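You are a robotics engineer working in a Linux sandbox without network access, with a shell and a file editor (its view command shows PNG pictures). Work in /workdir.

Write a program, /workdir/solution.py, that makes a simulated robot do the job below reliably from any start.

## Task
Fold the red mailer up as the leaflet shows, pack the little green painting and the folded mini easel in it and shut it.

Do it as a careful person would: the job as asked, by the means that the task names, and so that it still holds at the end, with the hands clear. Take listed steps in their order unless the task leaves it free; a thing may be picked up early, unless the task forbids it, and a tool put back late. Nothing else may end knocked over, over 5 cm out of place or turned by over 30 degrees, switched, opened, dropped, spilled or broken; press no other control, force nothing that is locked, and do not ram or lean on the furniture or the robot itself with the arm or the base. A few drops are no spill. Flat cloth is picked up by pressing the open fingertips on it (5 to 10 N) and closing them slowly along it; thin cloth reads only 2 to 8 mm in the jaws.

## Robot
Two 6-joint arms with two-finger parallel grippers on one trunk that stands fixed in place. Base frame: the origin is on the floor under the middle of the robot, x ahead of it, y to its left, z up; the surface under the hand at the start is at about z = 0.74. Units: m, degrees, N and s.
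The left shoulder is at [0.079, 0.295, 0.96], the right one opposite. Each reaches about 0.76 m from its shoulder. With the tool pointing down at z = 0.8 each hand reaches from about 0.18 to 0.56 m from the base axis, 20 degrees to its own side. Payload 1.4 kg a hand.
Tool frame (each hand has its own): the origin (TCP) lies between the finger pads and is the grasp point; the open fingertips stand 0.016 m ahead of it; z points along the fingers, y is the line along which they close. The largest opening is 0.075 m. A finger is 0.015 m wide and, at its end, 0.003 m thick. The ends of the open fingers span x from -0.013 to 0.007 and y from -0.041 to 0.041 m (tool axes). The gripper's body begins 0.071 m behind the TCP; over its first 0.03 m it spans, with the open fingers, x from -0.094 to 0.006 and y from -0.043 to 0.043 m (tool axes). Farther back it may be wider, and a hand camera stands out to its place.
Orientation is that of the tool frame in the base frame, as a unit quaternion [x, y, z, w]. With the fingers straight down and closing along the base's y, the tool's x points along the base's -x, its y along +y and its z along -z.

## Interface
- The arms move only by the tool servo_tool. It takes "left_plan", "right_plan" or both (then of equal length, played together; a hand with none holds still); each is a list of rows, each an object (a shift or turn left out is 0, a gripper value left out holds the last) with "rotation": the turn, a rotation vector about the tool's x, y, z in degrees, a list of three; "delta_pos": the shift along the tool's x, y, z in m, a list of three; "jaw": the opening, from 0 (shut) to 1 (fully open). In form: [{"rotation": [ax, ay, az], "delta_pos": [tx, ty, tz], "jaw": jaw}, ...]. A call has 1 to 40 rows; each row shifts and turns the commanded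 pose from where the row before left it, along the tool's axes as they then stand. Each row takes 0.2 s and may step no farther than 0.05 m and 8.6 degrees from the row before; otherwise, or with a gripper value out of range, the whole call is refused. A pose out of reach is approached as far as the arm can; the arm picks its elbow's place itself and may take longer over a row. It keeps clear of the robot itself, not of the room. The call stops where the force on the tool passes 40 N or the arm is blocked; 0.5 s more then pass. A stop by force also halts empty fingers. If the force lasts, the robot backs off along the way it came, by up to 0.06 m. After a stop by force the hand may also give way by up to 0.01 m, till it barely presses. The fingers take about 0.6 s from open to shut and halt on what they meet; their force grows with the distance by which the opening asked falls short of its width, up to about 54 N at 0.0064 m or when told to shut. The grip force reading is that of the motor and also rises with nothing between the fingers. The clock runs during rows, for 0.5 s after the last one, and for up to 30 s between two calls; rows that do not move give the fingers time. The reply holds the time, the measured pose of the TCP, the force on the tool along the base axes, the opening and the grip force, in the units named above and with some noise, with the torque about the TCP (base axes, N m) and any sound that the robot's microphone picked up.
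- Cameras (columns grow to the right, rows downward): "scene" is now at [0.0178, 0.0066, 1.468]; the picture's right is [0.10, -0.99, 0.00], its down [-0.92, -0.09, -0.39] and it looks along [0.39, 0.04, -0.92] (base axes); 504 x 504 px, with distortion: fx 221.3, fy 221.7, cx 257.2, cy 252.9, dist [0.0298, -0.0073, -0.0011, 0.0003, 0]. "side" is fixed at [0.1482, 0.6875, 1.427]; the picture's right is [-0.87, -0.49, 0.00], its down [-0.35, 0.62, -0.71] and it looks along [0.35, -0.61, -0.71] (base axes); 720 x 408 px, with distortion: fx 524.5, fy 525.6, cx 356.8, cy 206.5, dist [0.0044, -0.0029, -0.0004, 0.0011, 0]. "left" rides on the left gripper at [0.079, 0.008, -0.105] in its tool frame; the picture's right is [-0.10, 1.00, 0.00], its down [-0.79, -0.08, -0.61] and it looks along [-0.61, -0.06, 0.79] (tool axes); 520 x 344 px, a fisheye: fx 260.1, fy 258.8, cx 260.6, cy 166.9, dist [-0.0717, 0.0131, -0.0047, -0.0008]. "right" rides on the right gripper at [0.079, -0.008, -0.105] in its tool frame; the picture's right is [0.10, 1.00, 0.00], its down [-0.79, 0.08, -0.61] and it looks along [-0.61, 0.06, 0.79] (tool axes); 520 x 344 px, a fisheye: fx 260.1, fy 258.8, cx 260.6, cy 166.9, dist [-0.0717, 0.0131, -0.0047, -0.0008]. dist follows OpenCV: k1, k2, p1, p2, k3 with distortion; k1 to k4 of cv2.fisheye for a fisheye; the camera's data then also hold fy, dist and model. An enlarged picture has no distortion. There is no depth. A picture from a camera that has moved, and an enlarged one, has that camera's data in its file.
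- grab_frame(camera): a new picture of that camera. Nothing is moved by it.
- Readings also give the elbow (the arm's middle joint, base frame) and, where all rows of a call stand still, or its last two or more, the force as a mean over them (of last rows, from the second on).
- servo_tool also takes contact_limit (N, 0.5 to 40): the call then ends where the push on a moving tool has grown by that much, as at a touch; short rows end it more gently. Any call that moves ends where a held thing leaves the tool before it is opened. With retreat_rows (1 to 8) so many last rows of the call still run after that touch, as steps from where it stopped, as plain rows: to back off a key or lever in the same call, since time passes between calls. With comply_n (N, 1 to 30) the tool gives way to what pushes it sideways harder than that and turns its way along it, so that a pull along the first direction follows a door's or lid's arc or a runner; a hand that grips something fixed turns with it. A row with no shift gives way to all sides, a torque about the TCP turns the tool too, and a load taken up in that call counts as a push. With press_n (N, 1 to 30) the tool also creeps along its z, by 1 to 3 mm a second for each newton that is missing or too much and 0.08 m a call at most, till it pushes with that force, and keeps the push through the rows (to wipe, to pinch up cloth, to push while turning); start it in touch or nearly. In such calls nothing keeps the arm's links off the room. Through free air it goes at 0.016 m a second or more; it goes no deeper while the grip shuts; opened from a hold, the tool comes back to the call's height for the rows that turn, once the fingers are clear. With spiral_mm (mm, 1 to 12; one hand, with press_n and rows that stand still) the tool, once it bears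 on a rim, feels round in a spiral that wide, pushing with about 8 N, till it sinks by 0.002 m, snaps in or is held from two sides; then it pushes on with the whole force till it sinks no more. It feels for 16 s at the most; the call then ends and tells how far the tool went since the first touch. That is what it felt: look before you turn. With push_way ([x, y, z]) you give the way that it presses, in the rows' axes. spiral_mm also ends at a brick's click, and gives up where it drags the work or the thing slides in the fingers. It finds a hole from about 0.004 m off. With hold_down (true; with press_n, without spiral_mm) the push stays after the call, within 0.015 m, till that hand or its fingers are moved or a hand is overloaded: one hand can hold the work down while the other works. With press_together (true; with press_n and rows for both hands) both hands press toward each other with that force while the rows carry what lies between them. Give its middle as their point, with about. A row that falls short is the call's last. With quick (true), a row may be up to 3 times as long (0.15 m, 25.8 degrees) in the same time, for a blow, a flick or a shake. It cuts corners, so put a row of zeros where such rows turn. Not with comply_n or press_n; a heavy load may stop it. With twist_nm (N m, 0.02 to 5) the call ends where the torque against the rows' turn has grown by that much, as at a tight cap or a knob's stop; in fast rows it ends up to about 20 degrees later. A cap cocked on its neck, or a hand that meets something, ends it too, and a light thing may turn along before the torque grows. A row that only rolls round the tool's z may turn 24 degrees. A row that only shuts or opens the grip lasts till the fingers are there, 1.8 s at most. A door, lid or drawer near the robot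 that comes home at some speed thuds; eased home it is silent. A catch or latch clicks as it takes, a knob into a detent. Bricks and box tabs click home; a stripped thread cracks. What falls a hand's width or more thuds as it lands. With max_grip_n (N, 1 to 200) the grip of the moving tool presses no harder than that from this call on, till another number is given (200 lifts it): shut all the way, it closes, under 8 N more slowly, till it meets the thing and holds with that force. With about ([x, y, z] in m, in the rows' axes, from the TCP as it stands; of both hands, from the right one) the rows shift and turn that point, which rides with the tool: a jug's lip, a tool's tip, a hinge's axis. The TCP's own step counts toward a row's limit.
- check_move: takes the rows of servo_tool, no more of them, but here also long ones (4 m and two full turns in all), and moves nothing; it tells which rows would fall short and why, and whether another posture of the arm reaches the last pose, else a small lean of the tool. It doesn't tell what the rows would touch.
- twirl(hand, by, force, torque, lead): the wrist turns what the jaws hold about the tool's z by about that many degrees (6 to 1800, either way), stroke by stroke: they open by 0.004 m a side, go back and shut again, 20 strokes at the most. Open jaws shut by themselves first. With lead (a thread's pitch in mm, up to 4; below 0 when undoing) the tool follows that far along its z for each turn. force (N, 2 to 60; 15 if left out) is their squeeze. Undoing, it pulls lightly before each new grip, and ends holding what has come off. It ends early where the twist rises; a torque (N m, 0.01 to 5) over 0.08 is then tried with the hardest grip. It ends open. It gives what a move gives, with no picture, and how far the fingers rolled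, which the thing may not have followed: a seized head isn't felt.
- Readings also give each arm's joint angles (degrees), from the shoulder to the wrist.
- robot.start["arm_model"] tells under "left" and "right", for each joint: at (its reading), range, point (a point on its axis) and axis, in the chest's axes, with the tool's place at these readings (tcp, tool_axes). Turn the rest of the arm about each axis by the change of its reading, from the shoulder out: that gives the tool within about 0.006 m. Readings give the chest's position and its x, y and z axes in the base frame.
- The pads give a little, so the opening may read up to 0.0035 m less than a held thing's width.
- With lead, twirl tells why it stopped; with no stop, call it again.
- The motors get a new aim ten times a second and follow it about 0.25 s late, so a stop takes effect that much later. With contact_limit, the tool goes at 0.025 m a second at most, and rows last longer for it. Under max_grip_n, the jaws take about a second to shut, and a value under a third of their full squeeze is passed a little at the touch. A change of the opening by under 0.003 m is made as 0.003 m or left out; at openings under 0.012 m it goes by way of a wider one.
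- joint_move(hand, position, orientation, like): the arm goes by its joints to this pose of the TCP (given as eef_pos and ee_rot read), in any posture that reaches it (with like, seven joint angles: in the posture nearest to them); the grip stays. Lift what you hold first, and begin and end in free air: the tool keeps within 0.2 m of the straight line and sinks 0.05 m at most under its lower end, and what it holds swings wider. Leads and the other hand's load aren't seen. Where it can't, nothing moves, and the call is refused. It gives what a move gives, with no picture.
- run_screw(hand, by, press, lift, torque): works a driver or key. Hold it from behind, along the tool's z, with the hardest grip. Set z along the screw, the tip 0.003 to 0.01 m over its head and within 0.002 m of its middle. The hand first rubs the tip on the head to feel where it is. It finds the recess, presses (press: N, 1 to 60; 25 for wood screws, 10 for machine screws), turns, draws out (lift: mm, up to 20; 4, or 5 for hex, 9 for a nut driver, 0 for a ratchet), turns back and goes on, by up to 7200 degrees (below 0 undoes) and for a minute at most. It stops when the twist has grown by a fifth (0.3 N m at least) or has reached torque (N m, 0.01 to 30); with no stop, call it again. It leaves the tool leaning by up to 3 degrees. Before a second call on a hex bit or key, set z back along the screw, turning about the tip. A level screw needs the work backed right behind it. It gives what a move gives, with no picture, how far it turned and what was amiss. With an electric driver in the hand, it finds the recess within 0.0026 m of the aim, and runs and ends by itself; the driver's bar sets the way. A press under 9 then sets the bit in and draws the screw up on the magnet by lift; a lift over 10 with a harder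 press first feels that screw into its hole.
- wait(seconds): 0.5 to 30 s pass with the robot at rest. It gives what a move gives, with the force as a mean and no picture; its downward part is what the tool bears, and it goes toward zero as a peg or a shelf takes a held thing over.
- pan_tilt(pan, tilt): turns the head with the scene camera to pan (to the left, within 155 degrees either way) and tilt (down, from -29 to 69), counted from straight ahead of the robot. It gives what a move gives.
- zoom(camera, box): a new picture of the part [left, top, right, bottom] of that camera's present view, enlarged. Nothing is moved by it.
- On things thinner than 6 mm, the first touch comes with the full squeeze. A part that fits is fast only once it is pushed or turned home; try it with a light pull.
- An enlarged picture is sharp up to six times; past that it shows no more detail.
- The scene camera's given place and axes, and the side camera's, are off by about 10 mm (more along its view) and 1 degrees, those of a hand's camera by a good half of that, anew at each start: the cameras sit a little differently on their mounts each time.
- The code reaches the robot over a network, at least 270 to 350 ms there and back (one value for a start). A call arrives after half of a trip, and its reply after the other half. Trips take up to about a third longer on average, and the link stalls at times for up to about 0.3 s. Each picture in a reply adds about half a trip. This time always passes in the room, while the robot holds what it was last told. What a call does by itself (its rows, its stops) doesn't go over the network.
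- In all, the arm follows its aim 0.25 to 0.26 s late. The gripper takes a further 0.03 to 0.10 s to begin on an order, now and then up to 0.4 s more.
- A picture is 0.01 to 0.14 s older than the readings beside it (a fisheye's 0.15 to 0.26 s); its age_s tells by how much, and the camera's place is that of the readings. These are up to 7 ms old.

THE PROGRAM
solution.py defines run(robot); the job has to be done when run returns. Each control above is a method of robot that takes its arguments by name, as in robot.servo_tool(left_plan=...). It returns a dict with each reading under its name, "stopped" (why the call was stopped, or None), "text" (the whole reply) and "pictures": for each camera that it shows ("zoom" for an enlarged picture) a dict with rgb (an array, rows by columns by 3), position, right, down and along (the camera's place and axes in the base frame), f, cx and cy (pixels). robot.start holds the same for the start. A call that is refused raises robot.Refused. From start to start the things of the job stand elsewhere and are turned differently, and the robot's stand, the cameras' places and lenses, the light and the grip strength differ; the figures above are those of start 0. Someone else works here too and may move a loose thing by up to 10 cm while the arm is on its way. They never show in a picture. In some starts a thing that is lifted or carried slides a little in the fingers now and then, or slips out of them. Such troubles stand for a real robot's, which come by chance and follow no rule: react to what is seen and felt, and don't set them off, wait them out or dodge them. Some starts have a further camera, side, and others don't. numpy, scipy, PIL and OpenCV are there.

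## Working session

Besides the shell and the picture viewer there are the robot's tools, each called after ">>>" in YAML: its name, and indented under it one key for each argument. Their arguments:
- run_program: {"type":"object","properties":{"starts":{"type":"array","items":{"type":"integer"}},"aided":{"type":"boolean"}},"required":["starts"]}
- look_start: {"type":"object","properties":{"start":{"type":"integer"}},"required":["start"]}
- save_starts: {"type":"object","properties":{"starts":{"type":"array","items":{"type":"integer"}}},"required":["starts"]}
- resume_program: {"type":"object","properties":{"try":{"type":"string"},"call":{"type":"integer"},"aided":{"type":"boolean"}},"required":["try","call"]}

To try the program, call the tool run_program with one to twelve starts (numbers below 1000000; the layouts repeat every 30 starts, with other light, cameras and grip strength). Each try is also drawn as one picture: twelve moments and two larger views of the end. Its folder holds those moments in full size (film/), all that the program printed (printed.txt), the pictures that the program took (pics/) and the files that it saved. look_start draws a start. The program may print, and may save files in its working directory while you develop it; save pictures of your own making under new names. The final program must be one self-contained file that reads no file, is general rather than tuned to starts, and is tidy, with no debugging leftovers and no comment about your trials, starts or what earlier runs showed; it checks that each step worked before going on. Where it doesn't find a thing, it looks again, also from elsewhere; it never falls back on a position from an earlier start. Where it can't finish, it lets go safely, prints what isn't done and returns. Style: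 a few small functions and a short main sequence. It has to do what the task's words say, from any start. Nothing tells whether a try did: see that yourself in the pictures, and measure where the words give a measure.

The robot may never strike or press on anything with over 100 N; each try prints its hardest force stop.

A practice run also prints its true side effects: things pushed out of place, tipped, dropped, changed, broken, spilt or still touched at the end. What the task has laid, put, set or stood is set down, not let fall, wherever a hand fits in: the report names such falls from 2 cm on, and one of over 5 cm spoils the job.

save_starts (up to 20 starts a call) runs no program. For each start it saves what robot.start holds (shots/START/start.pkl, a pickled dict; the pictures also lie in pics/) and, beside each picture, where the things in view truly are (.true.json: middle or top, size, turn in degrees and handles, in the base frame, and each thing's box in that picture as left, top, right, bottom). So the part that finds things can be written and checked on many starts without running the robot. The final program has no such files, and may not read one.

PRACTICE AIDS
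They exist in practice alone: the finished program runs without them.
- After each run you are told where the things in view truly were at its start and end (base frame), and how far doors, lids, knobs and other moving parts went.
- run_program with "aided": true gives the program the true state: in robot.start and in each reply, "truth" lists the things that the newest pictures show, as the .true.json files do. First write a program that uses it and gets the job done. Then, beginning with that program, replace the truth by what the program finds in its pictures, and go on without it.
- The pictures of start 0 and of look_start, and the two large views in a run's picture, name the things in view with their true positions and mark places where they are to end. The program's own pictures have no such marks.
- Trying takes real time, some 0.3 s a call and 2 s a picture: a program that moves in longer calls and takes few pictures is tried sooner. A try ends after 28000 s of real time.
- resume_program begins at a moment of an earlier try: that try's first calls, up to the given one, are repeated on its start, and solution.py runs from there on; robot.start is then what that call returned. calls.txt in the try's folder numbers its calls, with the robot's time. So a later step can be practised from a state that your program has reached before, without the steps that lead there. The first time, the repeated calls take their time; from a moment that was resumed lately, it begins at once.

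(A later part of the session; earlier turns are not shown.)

```bash
cd /workdir; cat src/c_model.py src/d_rig.py; cat dev/chor.py
```

```text
# ---------------------------------------------------------------- the mailer

CARD = 2.8


@dataclass
class Panel:
    """A flat part of the blank: its outline, and the crease that joins it to its parent."""
    parent: str
    pivot: tuple
    outward: tuple
    outline: np.ndarray


def blank_panels():
    def both_halves(half):
        half = np.array(half, float)
        return np.vstack([half, half[::-1] * [-1, 1]])

    ear = np.array([(85, 59.5), (134, 59.5), (137, 63), (137, 98), (112, 112), (85, 113.5)])
    wing = np.array([(77.5, 117), (92, 122), (106, 134), (117, 148), (127, 165), (127, 201), (77.5, 218)])
    flap = [(72.5, 225), (72.5, 256), (70.8, 264.4), (66.1, 271.6), (58.9, 276.3), (50.5, 278)]
    panels = {
        "base": Panel("", (0, 0), (0, 0), both_halves([(88.2, -56.5), (88.2, 56.5)])),
        "front": Panel("base", (0, -56.5), (0, -1), both_halves([(4, -105.8), (9, -110), (10.5, -115.5), (85, -115.5), (85, -56.5)])),
        "back": Panel("base", (0, 56.5), (0, 1), both_halves([(85, 56.5), (85, 115.7)])),
        "lid": Panel("back", (0, 115.7), (0, 1), both_halves([(77.5, 115.7), (77.5, 225)])),
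        "flap": Panel("lid", (0, 225), (0, 1), both_halves(flap)),
    }
    for side, s in (("right", 1), ("left", -1)):
        for name, parent, crease, outline in (
                ("front ear", "front", 85, ear[::-1] * [1, -1]),
                ("back ear", "back", 85, ear),
                ("wing", "lid", 77.5, wing),
                ("outer", "base", 88.2, [(88.2, -57.3), (147.2, -57.3), (147.2, 57.3), (88.2, 57.3)]),
                ("top", side + " outer", 147.2, [(147.2, -53.5), (154, -53.5), (154, 53.5), (147.2, 53.5)]),
                ("inner", side + " top", 154, [(154, -53.5), (210.5, -50.5), (210.5, 50.5), (154, 53.5)])):
            panels[f"{side} {name}"] = Panel(parent, (s * crease, 0), (s, 0), (np.array(outline) * [s, 1])[::s])
    return panels


PANELS = blank_panels()
CREASES = list(PANELS)[1:]


def folded(angles):
    """For each panel, the transform from the flat blank to its place at these crease angles."""
    places = {"base": np.eye(4)}
    for name in CREASES:
        panel = PANELS[name]
        R = spin(np.array([panel.outward[1], -panel.outward[0], 0]) * angles[name])
        pivot = np.array([*panel.pivot, CARD / 2])
        places[name] = places[panel.parent] @ pose(R, pivot - R @ pivot)
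    return places


# ---------------------------------------------------------------- moving

def mirrored(g, side):
    flip = np.array([side, 1, 1])
    return Goal(g.at * flip, g.R * flip[:, None] * [1, side, 1], g.push * flip, g.gap)


class Rig:
    """The robot, and what is known of the mailer: its frame `box` and its crease angles."""

    def __init__(self, robot):
        self.robot = robot
        self.right, self.left = self.arms = [Arm(name, robot.start) for name in ("right", "left")]
        self.box, self.angles = np.eye(4), dict.fromkeys(CREASES, 0.0)
        self.heard = ""

    def other(self, arm):
        return self.left if arm is self.right else self.right

    def take(self, reply):
        for arm in self.arms:
            arm.read(reply)
        self.heard += reply["text"]
        return reply

    def play(self, plans, pace, rest=0, **options):
        """Take the arms through their goals (base frame) together. False if the robot stopped short."""
        paths = {arm: arm.path(goals, pace) for arm, goals in plans.items()}
        length = max(map(len, paths.values())) + rest
        for first in range(0, length, 40):
            before = {arm: vars(arm).copy() for arm in paths}
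            try:
                rows = {arm.name + "_plan": [arm.row(path[min(i, len(path) - 1)])
                                             for i in range(first, min(first + 40, length))]
                        for arm, path in paths.items()}
                reply = self.take(self.robot.servo_tool(**rows, **options))
            except (Failed, self.robot.Refused) as error:
                for arm, state in before.items():
                    vars(arm).update(state)
                raise Failed(str(error)) from error
            if reply["stopped"] or "out of reach" in reply["text"]:
                for arm in paths:
                    arm.anchor()
                return False
        return True

    def placed(self, arm, goals):
        return [mirrored(g, arm.side).moved(self.box) for g in goals]

    def go(self, arm, *goals, pace=10, **options):
        return self.play({arm: self.placed(arm, goals)}, pace, **options)

    def both(self, plans, pace=10, **options):
        return self.play({arm: self.placed(arm, goals) for arm, goals in plans.items()}, pace, **options)

    def aim(self, arm):
        """The arm's present goal, in the terms that `go` takes."""
        return mirrored(arm.goal.moved(inverse(self.box)), arm.side)

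    def tip(self, arm, point=(0, 0, 0)):
        """Where the fingertips are measured to be, in the terms that `go` takes."""
        point = TIP + np.multiply(point, [1, arm.side, 1])
        return apply(inverse(self.box) @ arm.true_pose(), point) * [arm.side, 1, 1]


U, V = np.eye(3)[:2]
def on(panel, point, **angles):
    return apply(folded({n: angles.get(n.split()[-1], 0) for n in CREASES})[panel], point)

def park(rig,*arms):
    rig.play({a:[goal((300,-330*a.side,950),x=(-1,0,0),gap=a.goal.gap)] for a in arms},40)

def rise(rig,*arms,z=120):
    rig.both({a:[rig.aim(a).raised(4)] for a in arms},pace=7)
    up={a:rig.aim(a).raised(max(0,z-rig.aim(a).at[2])) for a in arms}
    rig.both({a:[g,goal((210,-30,170),(-.3,0,-1),gap=g.gap)] for a,g in up.items()},pace=40)

def hold_down(rig,arm,u,v):
    g=goal((u,v,2),z=(-.6,0,-1),x=U)
    rig.go(arm,g.raised(90),g.raised(20),pace=40);rig.go(arm,g.raised(3),replace(g,push=-22*UP),pace=8)

def swing(hinge,v,a,r,lean,radial=0,along=0,z=0,gap=0.):
    out=U*cos(a)+UP*sin(a);on_=UP*cos(a)-U*sin(a)
    return goal((hinge,v,z)+r*out,(-sin(lean),max(v,0)/300,-cos(lean)),push=along*on_-radial*out,point=(0,2+gap/2,0),gap=gap)

def pry(rig,arm,hinge,edge,v,tilt=-5,N=10):
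    r=edge-hinge;g=swing(hinge,v,0,r+6,tilt)
    rig.go(arm,g.raised(90),g.raised(20),pace=40)
    rig.go(arm,g.raised(5),replace(g,push=-7*UP),swing(hinge,v,0,r,tilt,13,-7),pace=5)
    rig.go(arm,*[swing(hinge,v,a,r,tilt-.4*a,N,1) for a in range(5,51,5)],pace=8);note(rig,'arc')
    rig.go(arm,swing(hinge,v,45,r+15,-8),swing(hinge,v,15,r+15,10),pace=15)

def crease_ear(rig,arm,end):
    v=82*end;other=rig.other(arm)
    hold_down(rig,other,25,v)
    pry(rig,arm,85,137,v)
    rig.go(arm,swing(85,v,4,60,25),swing(85,v,6,44,25),*[swing(85,v,a,40,25,z=a/35) for a in range(20,181,20)],swing(85,v,180,40,25,0,4,5),pace=12);note(rig,'flat')
    rig.go(arm,*[swing(85,v,a,40,25,z=5) for a in range(160,59,-25)],pace=25);rise(rig,arm,other);note(rig,'ear','side')

def on_ear(end,a,spot,gap,press=0,off=0,drag=0):
    p=on('right back ear',(*spot,1.4),back=a,ear=94)
    out=unit((p-(0,56.5,1.4))*[0,1,1]);flip=np.array([1,end,1]);pitch=np.interp(a,(0,60),(42,30))
    return goal((p+off*out)*flip,(-cos(pitch),0,-sin(pitch)),U,(drag*np.cross(U,out)-press*out)*flip,gap,point=(6,-end*(gap/2 if gap else np.interp(a,(50,70),(-5,5))),-22))

def crease_wall(rig,arm,end):
    def at(a,*k): return on_ear(end,a,(124,105),0,*k)
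    other=rig.other(arm);hold_down(rig,other,35,0)
    rig.go(arm,at(0,0,15).raised(70),at(0,0,15),pace=30)
    rig.go(arm,at(0,3),*[at(a,5,0,2.5) for a in range(0,61,10)]);note(rig,'w60','side')
    rig.go(arm,*[at(a,5,0,2.5) for a in (70,80,90,97)]);note(rig,'w95','side')
    rig.go(arm,*[at(a,2) for a in (85,70,55)],at(42),at(42,0,15),pace=15)
    rise(rig,arm,other);note(rig,'wall')

def hold_ears(rig,arm):
    def at(a,*k): return on_ear(1,a,(103,112.5),62,*k)
    a=rig.angles['back']
    rig.go(arm,at(a,0,12).raised(60),at(a,0,12),pace=30);note(rig,'over','side',r=130)
    rig.go(arm,at(a,6),*[at(b,10,0,3*(b-a)/(92-a)) for b in np.linspace(a,92,9)],pace=7);note(rig,'drag','side',r=130)
    g=at(92);g.at[1]=0
    rig.go(arm,replace(g,push=np.array([0,-3,-8.])),replace(g,push=-22*UP),pace=5);note(rig,'press','side',r=130)

def front_grip(a=90,gap=0.,r=32,push=(0,0,0)):
    return goal(on('front',(40,-56.5-r,1.4),front=a),(-.25,cos(a),-sin(a)),U,push,gap)

def pinch_front(rig,arm):
    a=rig.angles['front']
    def at(r,gap): return replace(front_grip(a,gap,r),R=front_grip(max(a,55)).R)
    rig.go(arm,at(75,30).raised(50),pace=40);rig.go(arm,at(75,30),at(32,30),pace=15);rig.go(arm,at(32,0),rest=3)
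    rig.go(arm,*[front_grip(b) for b in (60,75,89)],front_grip(89,push=-10*UP))

def let_go_front(rig,arm):
    rig.go(arm,front_grip(89),front_grip(89,8),front_grip(89,8,75),pace=12);rise(rig,arm)

def lip(rig,arm):
    other=rig.other(arm);hold_down(rig,other,0,0);pry(rig,arm,154,210.5,0);rise(rig,arm,other);note(rig,'lip')

def crease_side(rig,arm):
    other=rig.other(arm);hold_down(rig,other,0,0);pry(rig,arm,154,210.5,0);note(rig,'lip')
    rig.go(arm,swing(88.2,0,1,130,35),swing(88.2,0,1.5,108,35),*[swing(88.2,0,a,100,35,z=2) for a in (8,20,35,50,65,80,90,100)],pace=12);note(rig,'side up','side')
    rig.go(arm,*[swing(88.2,0,a,100,35) for a in (80,60,40)],swing(88.2,0,35,150,35),pace=25);rise(rig,arm,other);note(rig,'side')

def straddle(at,gap,push=(0,0,0),pitch=25,lean=0):
    """inner fingertip at (u, z)"""
    return goal((at[0],-8,at[1]),(-sin(lean),sin(pitch),-cos(pitch)),push=push,gap=gap,point=(0,gap/2+1,0))

def roll_side(rig,arm):
    a=rig.angles[arm.name+' outer']
    def up(a,r=108): return straddle((88.2+r*cos(a)+3,r*sin(a)),50,lean=np.interp(a,(50,90),(25,0)))
    def over(f,r=44): return straddle((88.2-6.8*min(f,90)/90-r*sin(f)+3*cos(f),60.4+r*cos(f)+3*sin(f)),50)
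    rig.go(arm,up(a-8,150).raised(40),up(a-8,150),pace=40)
    rig.go(arm,*[up(b) for b in np.linspace(a-8,90,7)]);note(rig,'up','side',r=130)
    rig.go(arm,*[over(f) for f in (15,30,45,60)]);note(rig,'o60','side',r=130)
    rig.go(arm,*[over(f) for f in (75,90,105,120)]);note(rig,'o120','side',r=130)
    rig.go(arm,straddle((42,25),48));note(rig,'deep','side',r=130)
    rig.go(arm,straddle((70,22),20),pace=4);note(rig,'g20','side',r=130)
    rig.go(arm,straddle((79,22),10),straddle((84,22),0),pace=3,rest=2);note(rig,'g0','side',r=130)
```

```bash
cd /workdir; cat dev/harness.py; cat st mk2 sv px last; cat dev/t1.py; cat dev/sim.py
```

```text
import pickle,glob,os
np.set_printoptions(precision=1,suppress=True,linewidth=200)
TN={'front wall':'front','back wall':'back','lid':'lid','tuck flap':'flap'}
def tname(n):
    n=n[11:];return TN.get(n) or n.replace(' wall top',' top').replace(' wall','').replace('lid wing','wing')
def short(n): return ''.join(w[0] for w in n.split()) if ' ' in n else n
def truth_of(r):
    t=r.get('truth') or []
    if isinstance(t,dict): t=t.get('things',t)
    return {x['name']:x for x in t}
_play=Rig.play
def _p(s,*a,**k):
    n=len(s.heard);r=_play(s,*a,**k)
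    for l in s.heard[n:].split('\n'):
        if any(w in l.lower() for w in('reach','stopped in','click','thud','sound','heard','crack','left the')): print('   >>',l[:170])
    return r
Rig.play=_p
def real(rig): return type(rig.robot).__name__!='Sim'
def zoom_at(rig,cam,at=(0,20,50),r=190):
    p=rig.cams[cam];C=np.array([p['right'],p['down'],p['along']])@(apply(rig.box,at)-np.array(p['position'])*1000)
    c=C[:2]/C[2]*p['f']+[p['cx'],p['cy']];w=r*p['f']/C[2];h=w*(1 if cam=='scene' else .7)
    return rig.robot.zoom(camera=cam,box=[c[0]-w,c[1]-h,c[0]+w,c[1]+h])
def true_state(rig,reply=None):
    if not real(rig):
        B=rig.robot.body('base');return planar(*B[:2,3],np.degrees(np.arctan2(B[1,0],B[0,0])),740),rig.robot.angles(),0
    T=truth_of(reply or rig.robot.wait(seconds=.5));m=T.get('red mailer')
    return (planar(*np.array(m['centre'][:2])*1000,m['yaw'],740) if m else rig.box),{tname(n):t['now'] for n,t in T.items() if 'now' in t and 'red' in n},m and m['tilt']
def note(rig,tag,cam=None,**k):
    hs=' '.join('%s%s f%s g%.1f'%(a.name[0].upper(),(rig.tip(a)-rig.aim(a).at).round().astype(int),(rig.box[:3,:3].T@a.force*[a.side,1,1]).round().astype(int),a.gap) for a in rig.arms)
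    if not real(rig): return rig.robot.note(tag+(' '+hs if tag[-1]=='*' else ''))
    r=None
    for c in (cam or '').split(): r=zoom_at(rig,c,**k) if c in('scene','side') else rig.robot.grab_frame(camera=c)
    B,A,tilt=true_state(rig,r);D=inverse(rig.box)@B
    print(tag,'| box %.0f %.0f y%.0f t%s |'%(*D[:2,3],unspin(D[:3,:3])[2],tilt),' '.join('%s=%.0f'%(short(n),A[n]) for n in CREASES if abs(A.get(n,0))>1.5),'|',hs)
def look(rig):
    B,A,_=true_state(rig,zoom_at(rig,'scene') if real(rig) else None);rig.box=B;rig.angles.update(A)
def save(rig,tag=''):
    if not real(rig): return
    r=rig.robot.wait(seconds=.5)
    pickle.dump(({k:v for k,v in vars(rig).items() if k not in('robot','left','right','arms')},[dict(vars(a),goal=vars(a.goal)) for a in rig.arms]),open('/workdir/tmp/s2_%s_%s.pkl'%(r['t'],r['right_eef_pos'][0]),'wb'));print('SAVED',tag,r['t'])
def load(robot):
    st=dict(robot.start);s0=pickle.load(open('/workdir/shots/14/start.pkl','rb'))
    class R: start=dict(s0,**st)
    rig=Rig(R);rig.robot=robot
    if not real(rig): look(rig);return rig
    if st['t']==0: rig.cams=st['pictures'];return rig
    f=min(sorted(glob.glob('/workdir/tmp/s[t2]_*.pkl'),key=os.path.getmtime)[::-1],key=lambda f:abs(float(f.split('_')[1])-st['t'])+1000*abs(float(f.split('_')[2][:-4])-st['right_eef_pos'][0]))
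    S=pickle.load(open(f,'rb'))
    if 'st_' in f:
        rig.box=pose(S['B'][:3,:3],S['B'][:3,3]*1000);rig.cams={'scene':S['sc'],'side':S['side']}
        for a in rig.arms: a.offsets=np.degrees(S['dq'][a.name]);a.shift=S['db'][a.name]*1000;a.anchor();T=S['cmd'][a.name];a.command=pose(T[:3,:3],T[:3,3]*1000)
    else:
        vars(rig).update(S[0])
        for a,v in zip(rig.arms,S[1]): vars(a).update(v);a.goal=Goal(**a.goal)
    return rig
#!/bin/sh
cd /workdir; echo "def STEPS(L,R): return [$1]" > tmp/steps.py; ./mk2 dev/f1.py tmp/steps.py
#!/bin/sh
cd /workdir; cat src/a_geo.py src/b_arm.py src/c_model.py src/d_rig.py dev/harness.py dev/chor.py "$@" > solution.py
#!/bin/sh
d=$(ls -d /workdir/runs/${1}* | tail -1); echo $d; grep SAVED $d/printed.txt | while read a n t; do echo -n "$n:$(grep " $t s wait" $d/calls.txt | cut -d' ' -f1) "; done; echo
#!/bin/sh
python3 ${1:-tmp/x.py} | sed 's/[LR].[ab][01]|\(base\|table\|back\|front\)=[0-9]* \?//g' | cut -c1-260
#!/bin/sh
# last N [cols] [width]
d=$(ls -d /workdir/runs/* | tail -1); python3 /workdir/dev/mont.py ${2:-3} ${3:-0} $(ls $d/pics/*.png | tail -$1); grep wait $d/calls.txt | tail -4
import sys;sys.path.insert(0,'dev')
from sim import *
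for f in ('src/d_rig.py','dev/harness.py','dev/chor.py'): exec(open(f).read())
"""Own rough physics model with the robot's interface."""
import mujoco, pickle, numpy as np, cv2, copy, collections
from scipy.spatial import ConvexHull
for f in ('a_geo','b_arm','c_model'): exec(open(f'/workdir/src/{f}.py').read())
np.set_printoptions(precision=1,suppress=True,linewidth=200)
def S(a): return ' '.join('%.6g'%x for x in np.ravel(a))
LIMIT={'front':95,'back':95,'lid':120,'flap':175,'ear':172,'wing':175,'outer':95,'top':100,'inner':100}
LEN={'front':170,'back':170,'lid':155,'flap':145,'ear':54,'wing':101,'outer':113,'top':107,'inner':107}
def finger_parts():
    sec=lambda z,t,x0:[(x,y,z) for x in (x0,6) for y in (0,t)]
    L=[(16,.8,-4.5),(15,1.8,-6),(-14,6.5,-35),(-33,14,-54),(-46,21,-76),(-52,22,-94),(-68,22,-94)]
    return [np.array(sum((sec(*L[i]) for i in ii),[]),float) for ii in ((0,1,2),(2,3),(3,4),(4,5,6))]
class Sim:
    class Refused(Exception): pass
    def __init__(s,box=(380,0,-90),angles={},seed=0,err=0.,my=1.0,mu=.9,items=True,verbose=True):
        rng=np.random.default_rng(seed);s.verbose=verbose
        st=pickle.load(open('/workdir/shots/14/start.pkl','rb'));s.st=st
        s.arms={h:Arm(h,st) for h in ('left','right')};s.meshes={}
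        def mesh(name,V,attr,col):
            V=np.array(V,float);s.meshes[name]=(V,ConvexHull(V).simplices,col);return f'<geom name="{name}" type="mesh" mesh="{name}" {attr}/>'
        def cyl(a,b,r):
            R=axes(np.subtract(b,a),[.3,.5,.1]);t=np.arange(0,360,36);c=np.c_[cos(t),sin(t),0*t]@R.T*r;return np.vstack([c+a,c+b])
        def cub(lo,hi): return [(x,y,z) for x in (lo[0],hi[0]) for y in (lo[1],hi[1]) for z in (lo[2],hi[2])]
        X='';act='';eq=''
        for h,a in s.arms.items():
            bit=2 if h=='left' else 4;c=f'contype="{bit}" conaffinity="{9+6-bit}" priority="1" friction="{mu}" mass="0.02"'
            H=h[0].upper();off=rng.normal(size=3)*err*[1,1,.5]
            X+=f'<body pos="{S(off/1000)}" gravcomp="1">'
            for i in range(6):
                k=np.degrees(STIFFNESS[i])/1000
                X+=f'<body gravcomp="1"><inertial pos="{S(a.points[i]/1000)}" mass=".2" diaginertia="1e-3 1e-3 1e-3"/><joint name="{h}{i}" pos="{S(a.points[i]/1000)}" axis="{S(a.axes[i])}" damping="{k*.06}" armature="{k*.0005}" frictionloss="{k*np.radians(FRICTION_LAG[i]+.04)*rng.uniform(1-.2*err,1+.2*err)}"/>'
                act+=f'<position joint="{h}{i}" kp="{k*(1-.1*(err>0))}"/>'
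                if i in (1,2,3,4): X+=mesh(f'{H}.link{i}',cyl(a.points[i],a.points[i+1],32),c,(200,200,200) if i<3 else (80,80,80))
            T=a.tool;q=Rotation.from_matrix(T[:3,:3]).as_quat()[[3,0,1,2]]
            X+=f'<body name="{h}" gravcomp="1" pos="{S(T[:3,3]/1000)}" quat="{S(q)}">'
            g=(90,90,90);y=8*-a.side
            X+=mesh(H+'.plate',cub((-94,-40,-90),(6,40,-68)),c,g)+mesh(H+'.motor',cyl((-44,0,-90),(-44,0,-195),29),c,g)+mesh(H+'.stalk',cub((-20,-7,-128),(80,7,-114)),c,g)+mesh(H+'.cam',cub((72,y-14,-132),(104,y+14,-100)),c,g)
            for k,n in ((1,'a'),(-1,'b')):
                X+=f'<body gravcomp="1"><joint name="{h}{n}" type="slide" axis="0 {k} 0" range="0 .0375" damping="400" armature="5"/>'+''.join(mesh(f'{H}.{n}{i}',V*[1,k,1],c,(60,70,110) if k>0 else (70,70,70)) for i,V in enumerate(finger_parts()))+'</body>'
            act+=f'<position joint="{h}a" kp="34000" forcerange="-108 108"/>';eq+=f'<joint joint1="{h}a" joint2="{h}b" solref=".004 1" solimp=".99 .999 .001"/>'
            X+='</body>'*8
        def panel(n):
            p=PANELS[n];o=p.outline.copy()
            if n=='base': o=o*[87/88.2,1]
            x=mesh(n,np.vstack([np.c_[o,np.full(len(o),z)] for z in (.05,CARD-.05)]),'contype="8" conaffinity="9" density="160" friction=".4"',(215,70,60))
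            if p.parent:
                x=f'<body name="{n}"><joint name="{n}" pos="{S(np.r_[p.pivot,CARD/2]/1000)}" axis="{p.outward[1]} {-p.outward[0]} 0" range="0 {LIMIT[n.split()[-1]]}" damping="{LEN[n.split()[-1]]*3e-5}" armature="2e-5" stiffness="1" solreflimit=".004 1"/>'+x
            return x+''.join(panel(c) for c in PANELS if PANELS[c].parent==n)+'</body>'
        X+=f'<body name="base" pos="{box[0]/1000} {box[1]/1000} .74" euler="0 0 {box[2]}"><freejoint name="box"/>'+panel('base')
        for side,k in (('right',1),('left',-1)): eq+=f'<connect name="{side}" body1="{side} inner" body2="base" anchor="{k*.213} 0 .0014" active="false" solref=".01 1"/>'
        if items:
            for n,sz,p in (('painting',(26,37.5,8.5),(.33,-.33)),('easel',(24,45,9),(.5,-.33))):
                X+=f'<body name="{n}" pos="{S(p)} {.74+sz[2]/1000}"><freejoint/>'+mesh(n,cub(-np.array(sz),sz),'contype="8" conaffinity="9" mass=".025" friction=".5"',(150,190,60))+'</body>'
        xml=f'''<mujoco><option timestep=".002" integrator="implicitfast" cone="elliptic" impratio="10" noslip_iterations="3"><flag multiccd="enable"/></option><default><geom solref=".004 1" solimp=".99 .999 .001"/></default>
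        <asset>{''.join(f'<mesh name="{n}" vertex="{S(v[0]/1000)}"/>' for n,v in s.meshes.items())}</asset>
        <worldbody><geom name="table" type="plane" size="1 1 1" pos="0 0 .74" friction=".4"/>{X}</worldbody><actuator>{act}</actuator><equality>{eq}</equality></mujoco>'''
        s.m=m=mujoco.MjModel.from_xml_string(xml);s.d=d=mujoco.MjData(m)
        i=m.joint('box').dofadr[0];m.dof_armature[i:i+6]=[.1]*3+[3e-4]*3;mujoco.mj_setConst(m,d)
        for side,k in (('right',1),('left',-1)): m.eq(side).data[3:6]=[k*.0814,0,.0014]
        s.jid=np.array([m.joint(n).id for n in CREASES]);s.qa=m.jnt_qposadr[s.jid]
        s.My=np.array([LEN[n.split()[-1]] for n in CREASES])*1e-3*my;s.rest=np.array([angles.get(n,0.) for n in CREASES],float);d.qpos[s.qa]=np.radians(s.rest)
        s.cmd={h:a.chain(a.zero)[0] for h,a in s.arms.items()};s.qc={h:a.zero.copy() for h,a in s.arms.items()};s.jaw={h:1. for h in s.arms}
        for i,h in enumerate(s.arms):
            d.ctrl[7*i+6]=.0375
            for n in 'ab': d.joint(h+n).qpos=.0375
        s.touch={};s.frames=[];s.sounds=[];s.creases();mujoco.mj_forward(m,d);s.start=dict(st,**s.reply())
    def creases(s):
        th=np.degrees(s.d.qpos[s.qa]);r=np.maximum(s.rest,(th-11.5)/1.72)
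        s.rest=r=np.minimum(r,(th+6.9)/(1-.6*.77))
        s.m.jnt_stiffness[s.jid]=s.My/np.radians(11.5+.77*r);s.m.qpos_spring[s.qa]=np.radians(r)
    def body(s,n): b=s.d.body(n);return pose(b.xmat.reshape(3,3),b.xpos*1000)
    def angles(s): return dict(zip(CREASES,np.degrees(s.d.qpos[s.qa])))
    def advance(s,T,target=None):
        d,m=s.d,s.m;a=d.ctrl.copy();n=int(round(T/.01));f=np.zeros(6)
        for i in range(n):
            if target is not None: d.ctrl[:]=a+(target-a)*(i+1)/n
            s.creases();mujoco.mj_step(m,d,5)
            if i%5==4:
                acc=collections.defaultdict(float)
                for j,(g1,g2) in enumerate(d.contact.geom):
                    if m.geom_priority[g1] or m.geom_priority[g2]:
                        mujoco.mj_contactForce(m,d,j,f);acc['|'.join(sorted([m.geom(g1).name,m.geom(g2).name]))]+=np.linalg.norm(f[:3])
                for k,v in acc.items(): s.touch[k]=max(s.touch.get(k,0),v)
                for side,k in (('right',1),('left',-1)):
                    e=m.eq(side).id
                    if not d.eq_active[e] and np.linalg.norm(apply(inverse(s.body('base'))@s.body(side+' inner'),[k*213,0,1.4])-[k*81.4,0,1.4])<2: d.eq_active[e]=1;s.sounds.append('click')
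    def reply(s):
        r={'t':s.d.time,'stopped':None,'text':' '.join(s.sounds)};s.sounds=[]
        for h,a in s.arms.items():
            q=a.zero+np.degrees([s.d.joint(f'{h}{i}').qpos[0] for i in range(6)]);T,A,P=a.chain(q)
            J=np.vstack([np.cross(A,T[:3,3]-P).T/1000,A.T]);i=7*(h=='right')
            r.update({h+'_eef_pos':T[:3,3]/1000,h+'_ee_rot':Rotation.from_matrix(T[:3,:3]).as_quat(),h+'_joint angles':np.insert(q,2,0),h+'_finger_gap':2*s.d.joint(h+'a').qpos[0],h+'_force':-np.linalg.lstsq(J.T,s.d.actuator_force[i:i+6],rcond=1e-3)[0][:3]})
        return r
    def wait(s,seconds): s.advance(seconds);return s.reply()
    def gap(s):
        t=np.linspace(0,1,9)[:,None];r=np.repeat([62,62,50,50],9);B=[]
        for h,a in s.arms.items():
            P=a.chain(s.qc[h])[2];B.append(np.vstack([P[i]*(1-t)+P[i+1]*t for i in (1,2,3,4)]))
        return (np.linalg.norm(B[0][:,None]-B[1][None],axis=2)-r[:,None]-r[None]).min()
    def servo_tool(s,left_plan=None,right_plan=None,max_grip_n=None):
        plans={h:p for h,p in (('left',left_plan),('right',right_plan)) if p}
        for k in range(max(map(len,plans.values()))):
            c=s.d.ctrl.copy()
            for h,p in plans.items():
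                r=p[k];a=s.arms[h];i=7*(h=='right')
                if max_grip_n: s.m.actuator_forcerange[i+6]=np.array([-2,2])*min(54,max_grip_n)
                assert np.linalg.norm(r['delta_pos'])<=.05 and np.linalg.norm(r['rotation'])<=8.6,r
                s.cmd[h]=s.cmd[h]@pose(spin(r['rotation']),np.array(r['delta_pos'])*1000);s.qc[h],ok=a.solve(s.cmd[h],s.qc[h])
                mg=np.minimum(s.qc[h]-a.limits[0],a.limits[1]-s.qc[h])
                if mg.min()<6: key=f'!{h}J{mg.argmin()+1}';s.touch[key]=max(s.touch.get(key,0),6-mg.min())
                c[i:i+6]=np.radians(s.qc[h]-a.zero);c[i+6]=r['jaw']*.0375-.003*(r['jaw']==0)
            g=s.gap()
            if g<10: s.touch['!arms']=max(s.touch.get('!arms',0),10-g)
            s.advance(.2,c)
        s.advance(.3);return s.reply()
    def state(s):
        B=s.body('base');sh=lambda n:''.join(w[0] for w in n.split()) if ' ' in n else n
        return 'box %.0f %.0f %.0f y%.0f t%.0f '%(*B[:2,3],B[2,3]-740,np.degrees(np.arctan2(B[1,0],B[0,0])),np.degrees(np.arccos(min(1,B[2,2]))))+' '.join('%s=%.0f'%(sh(n),a) for n,a in s.angles().items() if abs(a)>2)
    def note(s,tag,draw=True):
        if s.verbose: print(f'{tag}: {s.state()} ::',' '.join('%s=%.0f'%(k.replace(' ','_'),v) for k,v in sorted(s.touch.items()) if v>.3))
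        s.touch={}
        if draw and s.verbose: s.frames.append((tag,s.d.xpos.copy(),s.d.xmat.copy()))
    def draw(s,fr,eye,at,W=440,H=340,f=900):
        tag,xp,xm=fr;R=axes(np.subtract(at,eye),np.cross(np.subtract(at,eye),UP));C=inverse(pose(R,eye))
        img=np.full((H,W,3),(150,185,155),'u1');Z=np.zeros((H,W))
        for n,(V,F,col) in s.meshes.items():
            b=s.m.geom(n).bodyid[0];P=apply(C@pose(xm[b].reshape(3,3),xp[b]*1000),V)
            if n[2:] in('link1','link2') or P[:,2].min()<30: continue
            uv=P[:,:2]/P[:,2:]*f+[W/2,H/2]
            for t in F:
                lo=np.maximum(uv[t].min(0).astype(int),0);hi=np.minimum(uv[t].max(0).astype(int)+2,[W,H])
                if (hi<=lo).any(): continue
                N=unit(np.cross(P[t[1]]-P[t[0]],P[t[2]]-P[t[0]]));dd=N@P[t[0]]
                if abs(dd)<1: continue
                mk=np.zeros((hi-lo)[::-1],'u1');cv2.fillConvexPoly(mk,((uv[t]-lo)*16).astype('i4'),1,shift=4)
                yy,xx=np.mgrid[lo[1]:hi[1],lo[0]:hi[0]];iz=np.minimum(((xx-W/2)/f*N[0]+(yy-H/2)/f*N[1]+N[2])/dd,1/P[t,2].min())
                z=Z[lo[1]:hi[1],lo[0]:hi[0]];k=(mk>0)&(iz>z);z[k]=iz[k]
                img[lo[1]:hi[1],lo[0]:hi[0]][k]=np.clip(np.array(col)*(.7+.45*np.sign(dd)*(N@unit([.5,.7,.5])))*(1+.08*(len(n)%3-1)),0,255)
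        cv2.putText(img,tag,(4,14),0,.5,(0,0,0));return img
    def film(s,pick=None,eye=(-450,-250,420),at=(0,0,40),cols=4,W=380,H=290,f=620):
        fr=s.frames if pick is None else [s.frames[i] for i in pick] if not isinstance(pick,slice) else s.frames[pick]
        c=s.body('base')[:3,3];im=[s.draw(x,c+eye,c+at,W,H,f) for x in fr];im+=[im[0]*0]*(-len(im)%cols)
        cv2.imwrite('/workdir/tmp/a.png',np.vstack([np.hstack(im[i:i+cols]) for i in range(0,len(im),cols)])[...,::-1])
```

```bash
cd /workdir; cat dev/f1.py; echo ----; cat tmp/x.py; echo ----; cat tmp/y.py; echo ----; cat dev/vis0.py; echo ----; cat dev/cal0.py; echo ----; cat dev/rig1.py; echo; cat runs/036*/printed.txt | cut -c1-250 | tail -40
```

```text
def run(robot):
    rig=load(robot);L,R=rig.left,rig.right
    try:
        for f,*a in STEPS(L,R): look(rig);f(rig,*a);save(rig,f.__name__)
    except Failed as e: print('FAILED',e)
----
exec(open('dev/t1.py').read())
A={n:95 for n in CREASES if 'ear' in n};A['left inner']=12
s=Sim((385,0,-90),A);rig=load(s);L,R=rig.left,rig.right
park(rig,L,R)
try:
    for f,*a in ((crease_wall,R,1),(crease_wall,R,-1),(crease_side,R),(pinch_front,R),(hold_ears,L),(let_go_front,R),(roll_side,R)): look(rig);f(rig,*a)
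    note(rig,"end")
except Failed as e: print(e)
s.film([0,1,4,10,11,12,13],eye=(-350,350,320),f=800)
----
exec(open('dev/t1.py').read())
A={n:95 for n in CREASES if 'ear' in n};A.update({'left inner':12,'front':44,'back':42,'right outer':40,'right inner':12})
s=Sim((385,0,-90),A);rig=load(s);L,R=rig.left,rig.right
try: park(rig,L,R);pinch_front(rig,R);hold_ears(rig,L);let_go_front(rig,R);note(rig,'a');roll_side(rig,R)
except Failed as e: print(e)
s.film(eye=(-450,-120,330),f=750,cols=3,W=460,H=320)
----
from scipy.optimize import least_squares
HALF=[(0,278),(50.5,278),(58.9,276.3),(66.1,271.6),(70.8,264.4),(72.5,256),(72.5,225),(77.5,225),(77.5,218),(127,201),(127,165),(117,148),(106,134),(92,122),(77.5,117),
 (85,113.5),(112,112),(137,98),(137,63),(134,59.5),(137,57.3),(147.2,57.3),(147.2,53.5),(210.5,50.5),(210.5,-50.5),(147.2,-53.5),(147.2,-57.3),(137,-57.3),(134,-59.5),(137,-63),(137,-98),(112,-112),(85,-113.5),(85,-115.5),(10.5,-115.5),(7.4,-108),(0,-105)]
def outline(half=HALF,gap=4):
    H=np.array(half,float);V=np.vstack([H,H[-2::-1]*[-1,1]]);P=[];N=[];I=[]
    for k,(a,b) in enumerate(zip(V[:-1],V[1:])):
        L=np.linalg.norm(b-a)
        if L<7.5: continue
        t=(b-a)/L
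        for s in np.linspace(3,L-3,max(1,int(L/gap))): P.append([*(a+t*s),0]);N.append([-t[1],t[0],0]);I.append(min(k,len(V)-2-k))
    return np.array(P)/1000,np.array(N),np.array(I)
def redness(rgb):
    f=rgb.astype(np.float32);return (f[...,0]-f[...,1])
def sample(img,uv):
    return cv2.remap(img,uv[...,0].astype('f4'),uv[...,1].astype('f4'),cv2.INTER_LINEAR,borderMode=cv2.BORDER_REPLICATE)
def edge_matches(pic,C,reach,O):
    P,N,I=O;P=P.copy()
    facing=np.sum((C[:3,3]-P)*N,1)>0
    P[:,2]=np.where(facing,0.0,0.0028)
    W=inv(C);uv=project(pic,apply(W,P));t=project(pic,apply(W,P+1e-4*np.cross(N,[0,0,1])))-uv
    n=np.stack([t[:,1],-t[:,0]],1);n/=np.linalg.norm(n,axis=1)[:,None]+1e-12
    n*=np.sign(np.sum(n*(project(pic,apply(W,P+1e-4*N))-uv),1))[:,None]
    s=np.arange(-reach-3,reach+3.01,0.5)
    rgb=pic['rgb'].astype('f4');H,Wd=rgb.shape[:2]
    c=sample(rgb,uv[:,None]+n[:,None]*s[None,:,None])
    r=(c[...,0]-c[...,1])/(c[...,0]+c[...,1]+10)
    d=r[:,4:-8]-r[:,8:-4];k=d.argmax(1);i=np.arange(len(k))
    inn=r[i,k];out=r[i,k+12]
    seg=r[i[:,None],k[:,None]+np.arange(13)]
    off=s[k]+0.5*(np.clip((seg-out[:,None])/(inn-out+1e-6)[:,None],0,1).sum(1)-0.5)
    ok=(inn>0.25)&(out<0.08)&(c[i,k+12,1]>1.35*c[i,k,1])&(uv[:,0]>4)&(uv[:,0]<Wd-5)&(uv[:,1]>4)&(uv[:,1]<H-5)&(apply(W,P)[:,2]>0.02)
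    return P[ok],(uv+n*off[:,None])[ok],n[ok],I[ok],N[ok]
def wiggle(x): return pose(rotv(x[3:6]),x[:3])
def fit_cam(pic,C,O=outline()):
    for reach in (30,20,10,5,3):
        P,uv,n,I,N=edge_matches(pic,C,reach,O)
        f=lambda x:np.sum((project(pic,apply(inv(C@wiggle(x)),P))-uv)*n,1)
        s=least_squares(lambda x:np.r_[f(x),x*10],np.zeros(6),loss='soft_l1',f_scale=reach/10)
        C=C@wiggle(s.x)
    return C,s.fun[:-6],(P,uv,n,I,N)
----
TIPS=np.array([[.0052,-.0385,.0155],[.0052,.0385,.0155]])
def find_tips(pics,X):
    """Pixel of each open fingertip: the end of the region that is dark in every picture."""
    p=pics[0];S=np.stack([q['rgb'].max(2) for q in pics]).astype('f4')
    m=np.median(S,0);out=[]
    for t in TIPS:
        uv=project(p,apply(inv(X),[t,t+[-.004,0,-.02]]));d=unit(uv[0]-uv[1])
        g=np.mgrid[-40:40:.25,-40:40:.25][::-1].transpose(1,2,0)+uv[0]
        w=sample(m,g);lo,hi=np.percentile(w,2),np.percentile(w,60)
        n,lab,st,_=cv2.connectedComponentsWithStats((w<(lo+hi)/2).astype('u1'))
        P=g[lab==1+st[1:,4].argmax()];s=P@d
        out.append(P[s>s.max()-1.5].mean(0))
    return np.array(out)
def calibrate(kin,X,shots,B):
    """shots: (q, pic, C in box frame)"""
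    tips=find_tips([s[1] for s in shots],X)
    def res(x):
        M=X@wiggle(x[:6]);o=[]
        for q,pic,C in shots:
            T=inv(B)@wiggle(np.r_[x[12:15],0,0,0])@kin.fk(q+x[6:12]);S=C@inv(M)
            o+=[(S[:3,3]-T[:3,3])*1000,np.degrees(logr(S[:3,:3]@T[:3,:3].T))*4]
        o.append((project(shots[0][1],apply(inv(M),TIPS))-tips).ravel())
        return np.concatenate(o+[x*np.r_[150,150,80,[60]*3,[25]*6,[200]*3]])
    s=least_squares(res,np.zeros(15))
    print('cal',s.x[:3]*1000,np.degrees(s.x[3:12]).round(1),s.x[12:]*1000,'rms',s.fun[:-19].std().round(2),'tips',s.fun[-19:-15].round(1))
    return X@wiggle(s.x[:6]),s.x[6:12],s.x[12:]
----
SIGN={'left':-1,'right':1}
def tool(at,z,x,point=(0,0,16)):
    R=frame(z,x);return pose(R,(np.asarray(at,float)-R@np.asarray(point,float))/1000)
def lerp(a,b,t):
    return pose(a[:3,:3]@rotv(t*logr(a[:3,:3].T@b[:3,:3])),a[:3,3]*(1-t)+b[:3,3]*t)
def cs(a): return np.cos(np.radians(a)),np.sin(np.radians(a))
class Rig1(Rig):
    def __init__(s,robot):
        s.robot=robot;s.last=robot.start
        if robot.start['t']>0:
            import glob
            f=min(glob.glob('/workdir/tmp/st_*.pkl'),key=lambda f:abs(float(f.split('_')[1])-s.last['t'])+1000*abs(float(f.split('_')[2][:-4])-s.last['right_eef_pos'][0]))
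            s.__dict__.update(pickle.load(open(f,'rb')))
            s.kin={h:Kin(s.model[h]) for h in HANDS};s.resumed=True
        else:
            Rig.__init__(s,robot);s.model=robot.start['arm_model'];s.resumed=False
            s.X={h:inv(read_pose(s.last,h))@cam_pose(s.last['pictures'][h]) for h in HANDS}
            s.M=dict(s.X);s.dq={h:np.zeros(6) for h in HANDS};s.db={h:np.zeros(3) for h in HANDS}
            s.B=true_box(truth_of(robot.start));s.sc=robot.start['pictures']['scene']
    def key(s): return '/workdir/tmp/st_%s_%s.pkl'%(s.last['t'],s.last['right_eef_pos'][0])
    def save(s,tag=''):
        s.last=s.robot.wait(seconds=0.5)
        pickle.dump({k:v for k,v in s.__dict__.items() if k not in('robot','kin')},open(s.key(),'wb'));print('SAVED',tag,s.last['t'])
    def to_cmd(s,h,G):
        G,F=G if isinstance(G,tuple) else (G,None)
        q,e=s.kin[h].ik(pose(p=-s.db[h])@s.B@G)
        if e>1e-3: print('IK',h,round(e,3),np.degrees(q).round(),G[:3,3]*1000)
        if F is not None:
            T,J=s.kin[h].jac(q);F=s.B[:3,:3]@np.array(F,float)
            q=q+J.T@np.r_[F,np.cross(T[:3,2]*.016,F)]/[450,330,330,20,18,10]
        return s.kin[h].fk(q-s.dq[h])
    def to_box(s,h,T):
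        q,_=s.kin[h].ik(T,read_q(s.last,h))
        return inv(s.B)@pose(p=s.db[h])@s.kin[h].fk(q+s.dq[h])
    def at(s,h): return s.to_box(h,read_pose(s.last,h))
    def tip(s,h,pt=(0,0,16)): return (apply(s.at(h),np.array(pt)/1000)*1000).round(1)
    def go(s,h,G,jaw=None,**kw):
        G=G if isinstance(G,list) else [G]
        return s.move({h:[s.to_cmd(h,x) for x in G]},jaw={} if jaw is None else {h:jaw},**kw)
    def go2(s,goals,**kw):
        return s.move({h:[s.to_cmd(h,x) for x in (G if isinstance(G,list) else [G])] for h,G in goals.items()},**kw)
    def jaw(s,h,v,**kw):
        s.last=s.robot.servo_tool(**{h+'_plan':[{'jaw':v}]},**kw);return s.last[h+'_finger_gap']
    def park(s,*hs):
        s.move({h:pose(frame([0,0,-1],[-1,0,0]),[0.3,-0.33*SIGN[h],0.97]) for h in hs},step=.045)
    def calib(s):
        s.park(*HANDS)
        for h in HANDS:
            k=SIGN[h];shots=[]
            for at,z,x in (([70,0,120],[0,0,-1],[0,-1,0]),([0,80,110],[-.5,.3,-1],[0,-1,0]),([20,0,120],[0,.1,-1],[1,-.3,0]),([60,40,110],[-.5,0,-1],[-1,-1,0]),([0,-30,120],[-.3,.3,-1],[1,.6,0]),([40,70,110],[0,.2,-1],[.5,-1,0])):
                m=np.array([k,1,1]);s.go(h,tool(at*m,z*m,x*m),step=.045,hold=2)
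                pic=s.robot.grab_frame(camera=h)['pictures'][h]
                q,_=s.kin[h].ik(cam_pose(pic)@inv(s.X[h]),read_q(s.last,h))
                C,res,_=fit_cam(pic,inv(s.B)@cam_pose(pic))
                if len(res)>80 and np.median(np.abs(res))<.4: shots.append((q,pic,C))
                else: print('bad shot',len(res))
            s.M[h],s.dq[h],s.db[h]=calibrate(s.kin[h],s.X[h],shots,s.B)
            s.park(h)
    def look(s,tag='',cam='side',at=(0,40,30),r=0.2,update=False):
        p=s.sc if cam=='scene' else s.side
        C=apply(inv(cam_pose(p))@s.B,[np.array(at)/1000]);c=project(p,C)[0];w=r*p['f']/C[0,2];hh=w*(1 if cam=='scene' else .57)
        R=s.robot.zoom(camera=cam,box=[c[0]-w,c[1]-hh,c[0]+w,c[1]+hh]);return s.show(tag,R,update)
    def show(s,tag,R=None,update=False):
        T=truth_of(R or s.last);o={''.join(w[0] for w in n.split()[2:]):t['now'] for n,t in sorted(T.items()) if 'now' in t}
        b=''
        if 'red mailer' in T:
            D=inv(s.B)@true_box(T);b='box %.0f %.0f yaw %.0f tilt %s'%(*D[:2,3]*1000,np.degrees(logr(D[:3,:3])[2]),T['red mailer']['tilt'])
            if update: s.B=true_box(T)
        tag and print(tag,b,' '.join('%s=%.0f'%kv for kv in o.items() if abs(kv[1])>0.5));return o
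def arm_balls(kin,q):
    P=kin.chain(q)[2];t=np.linspace(0,1,9)[:,None]
    return np.vstack([P[i]*(1-t)+P[i+1]*t for i in (1,2,3,4)]),np.repeat([.062,.062,.05,.05],9)
def arm_gap(g):
    (a,r),(b,_)=[arm_balls(g.kin[h],g.kin[h].ik(g.cmd[h])[0]) for h in HANDS]
    return (np.linalg.norm(a[:,None]-b[None],axis=2)-r[:,None]-r[None]).min()
_move=Rig.move
def _m(s,*a,**k):
    r=_move(s,*a,**k);d=arm_gap(s)
    if d<.012: print('IK gap',round(d*1000),[s.cmd[h][:3,3] for h in HANDS])
    return r
Rig.move=_m

SAVED crease_side 327.0
   >> right hand out of reach, approached as far as the arm can: row 1 (row 1: the arm would meet the robot's body; short by 0.009 m and 0.0 degrees)
SAVED pinch_front 340.5
over | box 0 0 y0 t30 | front=45 back=34 rfe=95 ro=17 rt=5 lfe=95 lbe=96 lt=3 li=10 | R[ 3 -1 -4] f[ 1 -1  1] g0.0 L[-12   7  16] f[ 1 -1  1] g62.0
drag | box -15 -7 y18 t26 | front=58 back=34 rfe=95 rbe=95 ro=17 lfe=104 lbe=96 lt=3 li=10 | R[ 6 -6 -5] f[ 2 -1  0] g0.0 L[-2  7 -1] f[ 2  4 -1] g61.9
press | box -29 -3 y29 t27 | front=55 back=33 rfe=95 rbe=95 ro=17 lfe=99 lbe=96 lt=3 li=10 | R[ 6 -6 -5] f[0 0 1] g0.0 L[  8   1 -15] f[ 0 -1  1] g62.0
SAVED hold_ears 356.2
Traceback (most recent call last):
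  File "solution.py", line 283, in play
    rows = {arm.name + "_plan": [arm.row(path[min(i, len(path) - 1)])
                                 ~~~~~~~^^^^^^^^^^^^^^^^^^^^^^^^^^^^^
  File "solution.py", line 172, in row
    raise Failed(f"the {self.name} hand cannot reach {g.at.round()}")
<run_path>.Failed: the right hand cannot reach [ 478. -140.  903.]

The above exception was the direct cause of the following exception:

Traceback (most recent call last):
  File "solution.py", line 464, in run
    for f,*a in STEPS(L,R): look(rig);f(rig,*a);save(rig,f.__name__)
                                      ~^^^^^^^^
  File "solution.py", line 437, in let_go_front
    rig.go(arm,front_grip(89),front_grip(89,8),front_grip(89,8,75),pace=12);rise(rig,arm)
                                                                            ~~~~^^^^^^^^^
  File "solution.py", line 381, in rise
    rig.both({a:[g,goal((210,-30,170),(-.3,0,-1),gap=g.gap)] for a,g in up.items()},pace=40)
    ~~~~~~~~^^^^^^^^^^^^^^^^^^^^^^^^^^^^^^^^^^^^^^^^^^^^^^^^^^^^^^^^^^^^^^^^^^^^^^^^^^^^^^^^
  File "solution.py", line 304, in both
    return self.play({arm: self.placed(arm, goals) for arm, goals in plans.items()}, pace, **options)
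           ~~~~~~~~~^^^^^^^^^^^^^^^^^^^^^^^^^^^^^^^^^^^^^^^^^^^^^^^^^^^^^^^^^^^^^^^^^^^^^^^^^^^^^^^^^
  File "solution.py", line 328, in _p
    n=len(s.heard);r=_play(s,*a,**k)
                     ~~~~~^^^^^^^^^^
  File "solution.py", line 290, in play
    raise Failed(str(error)) from error
<run_path>.Failed: the right hand cannot reach [ 478. -140.  903.]
```

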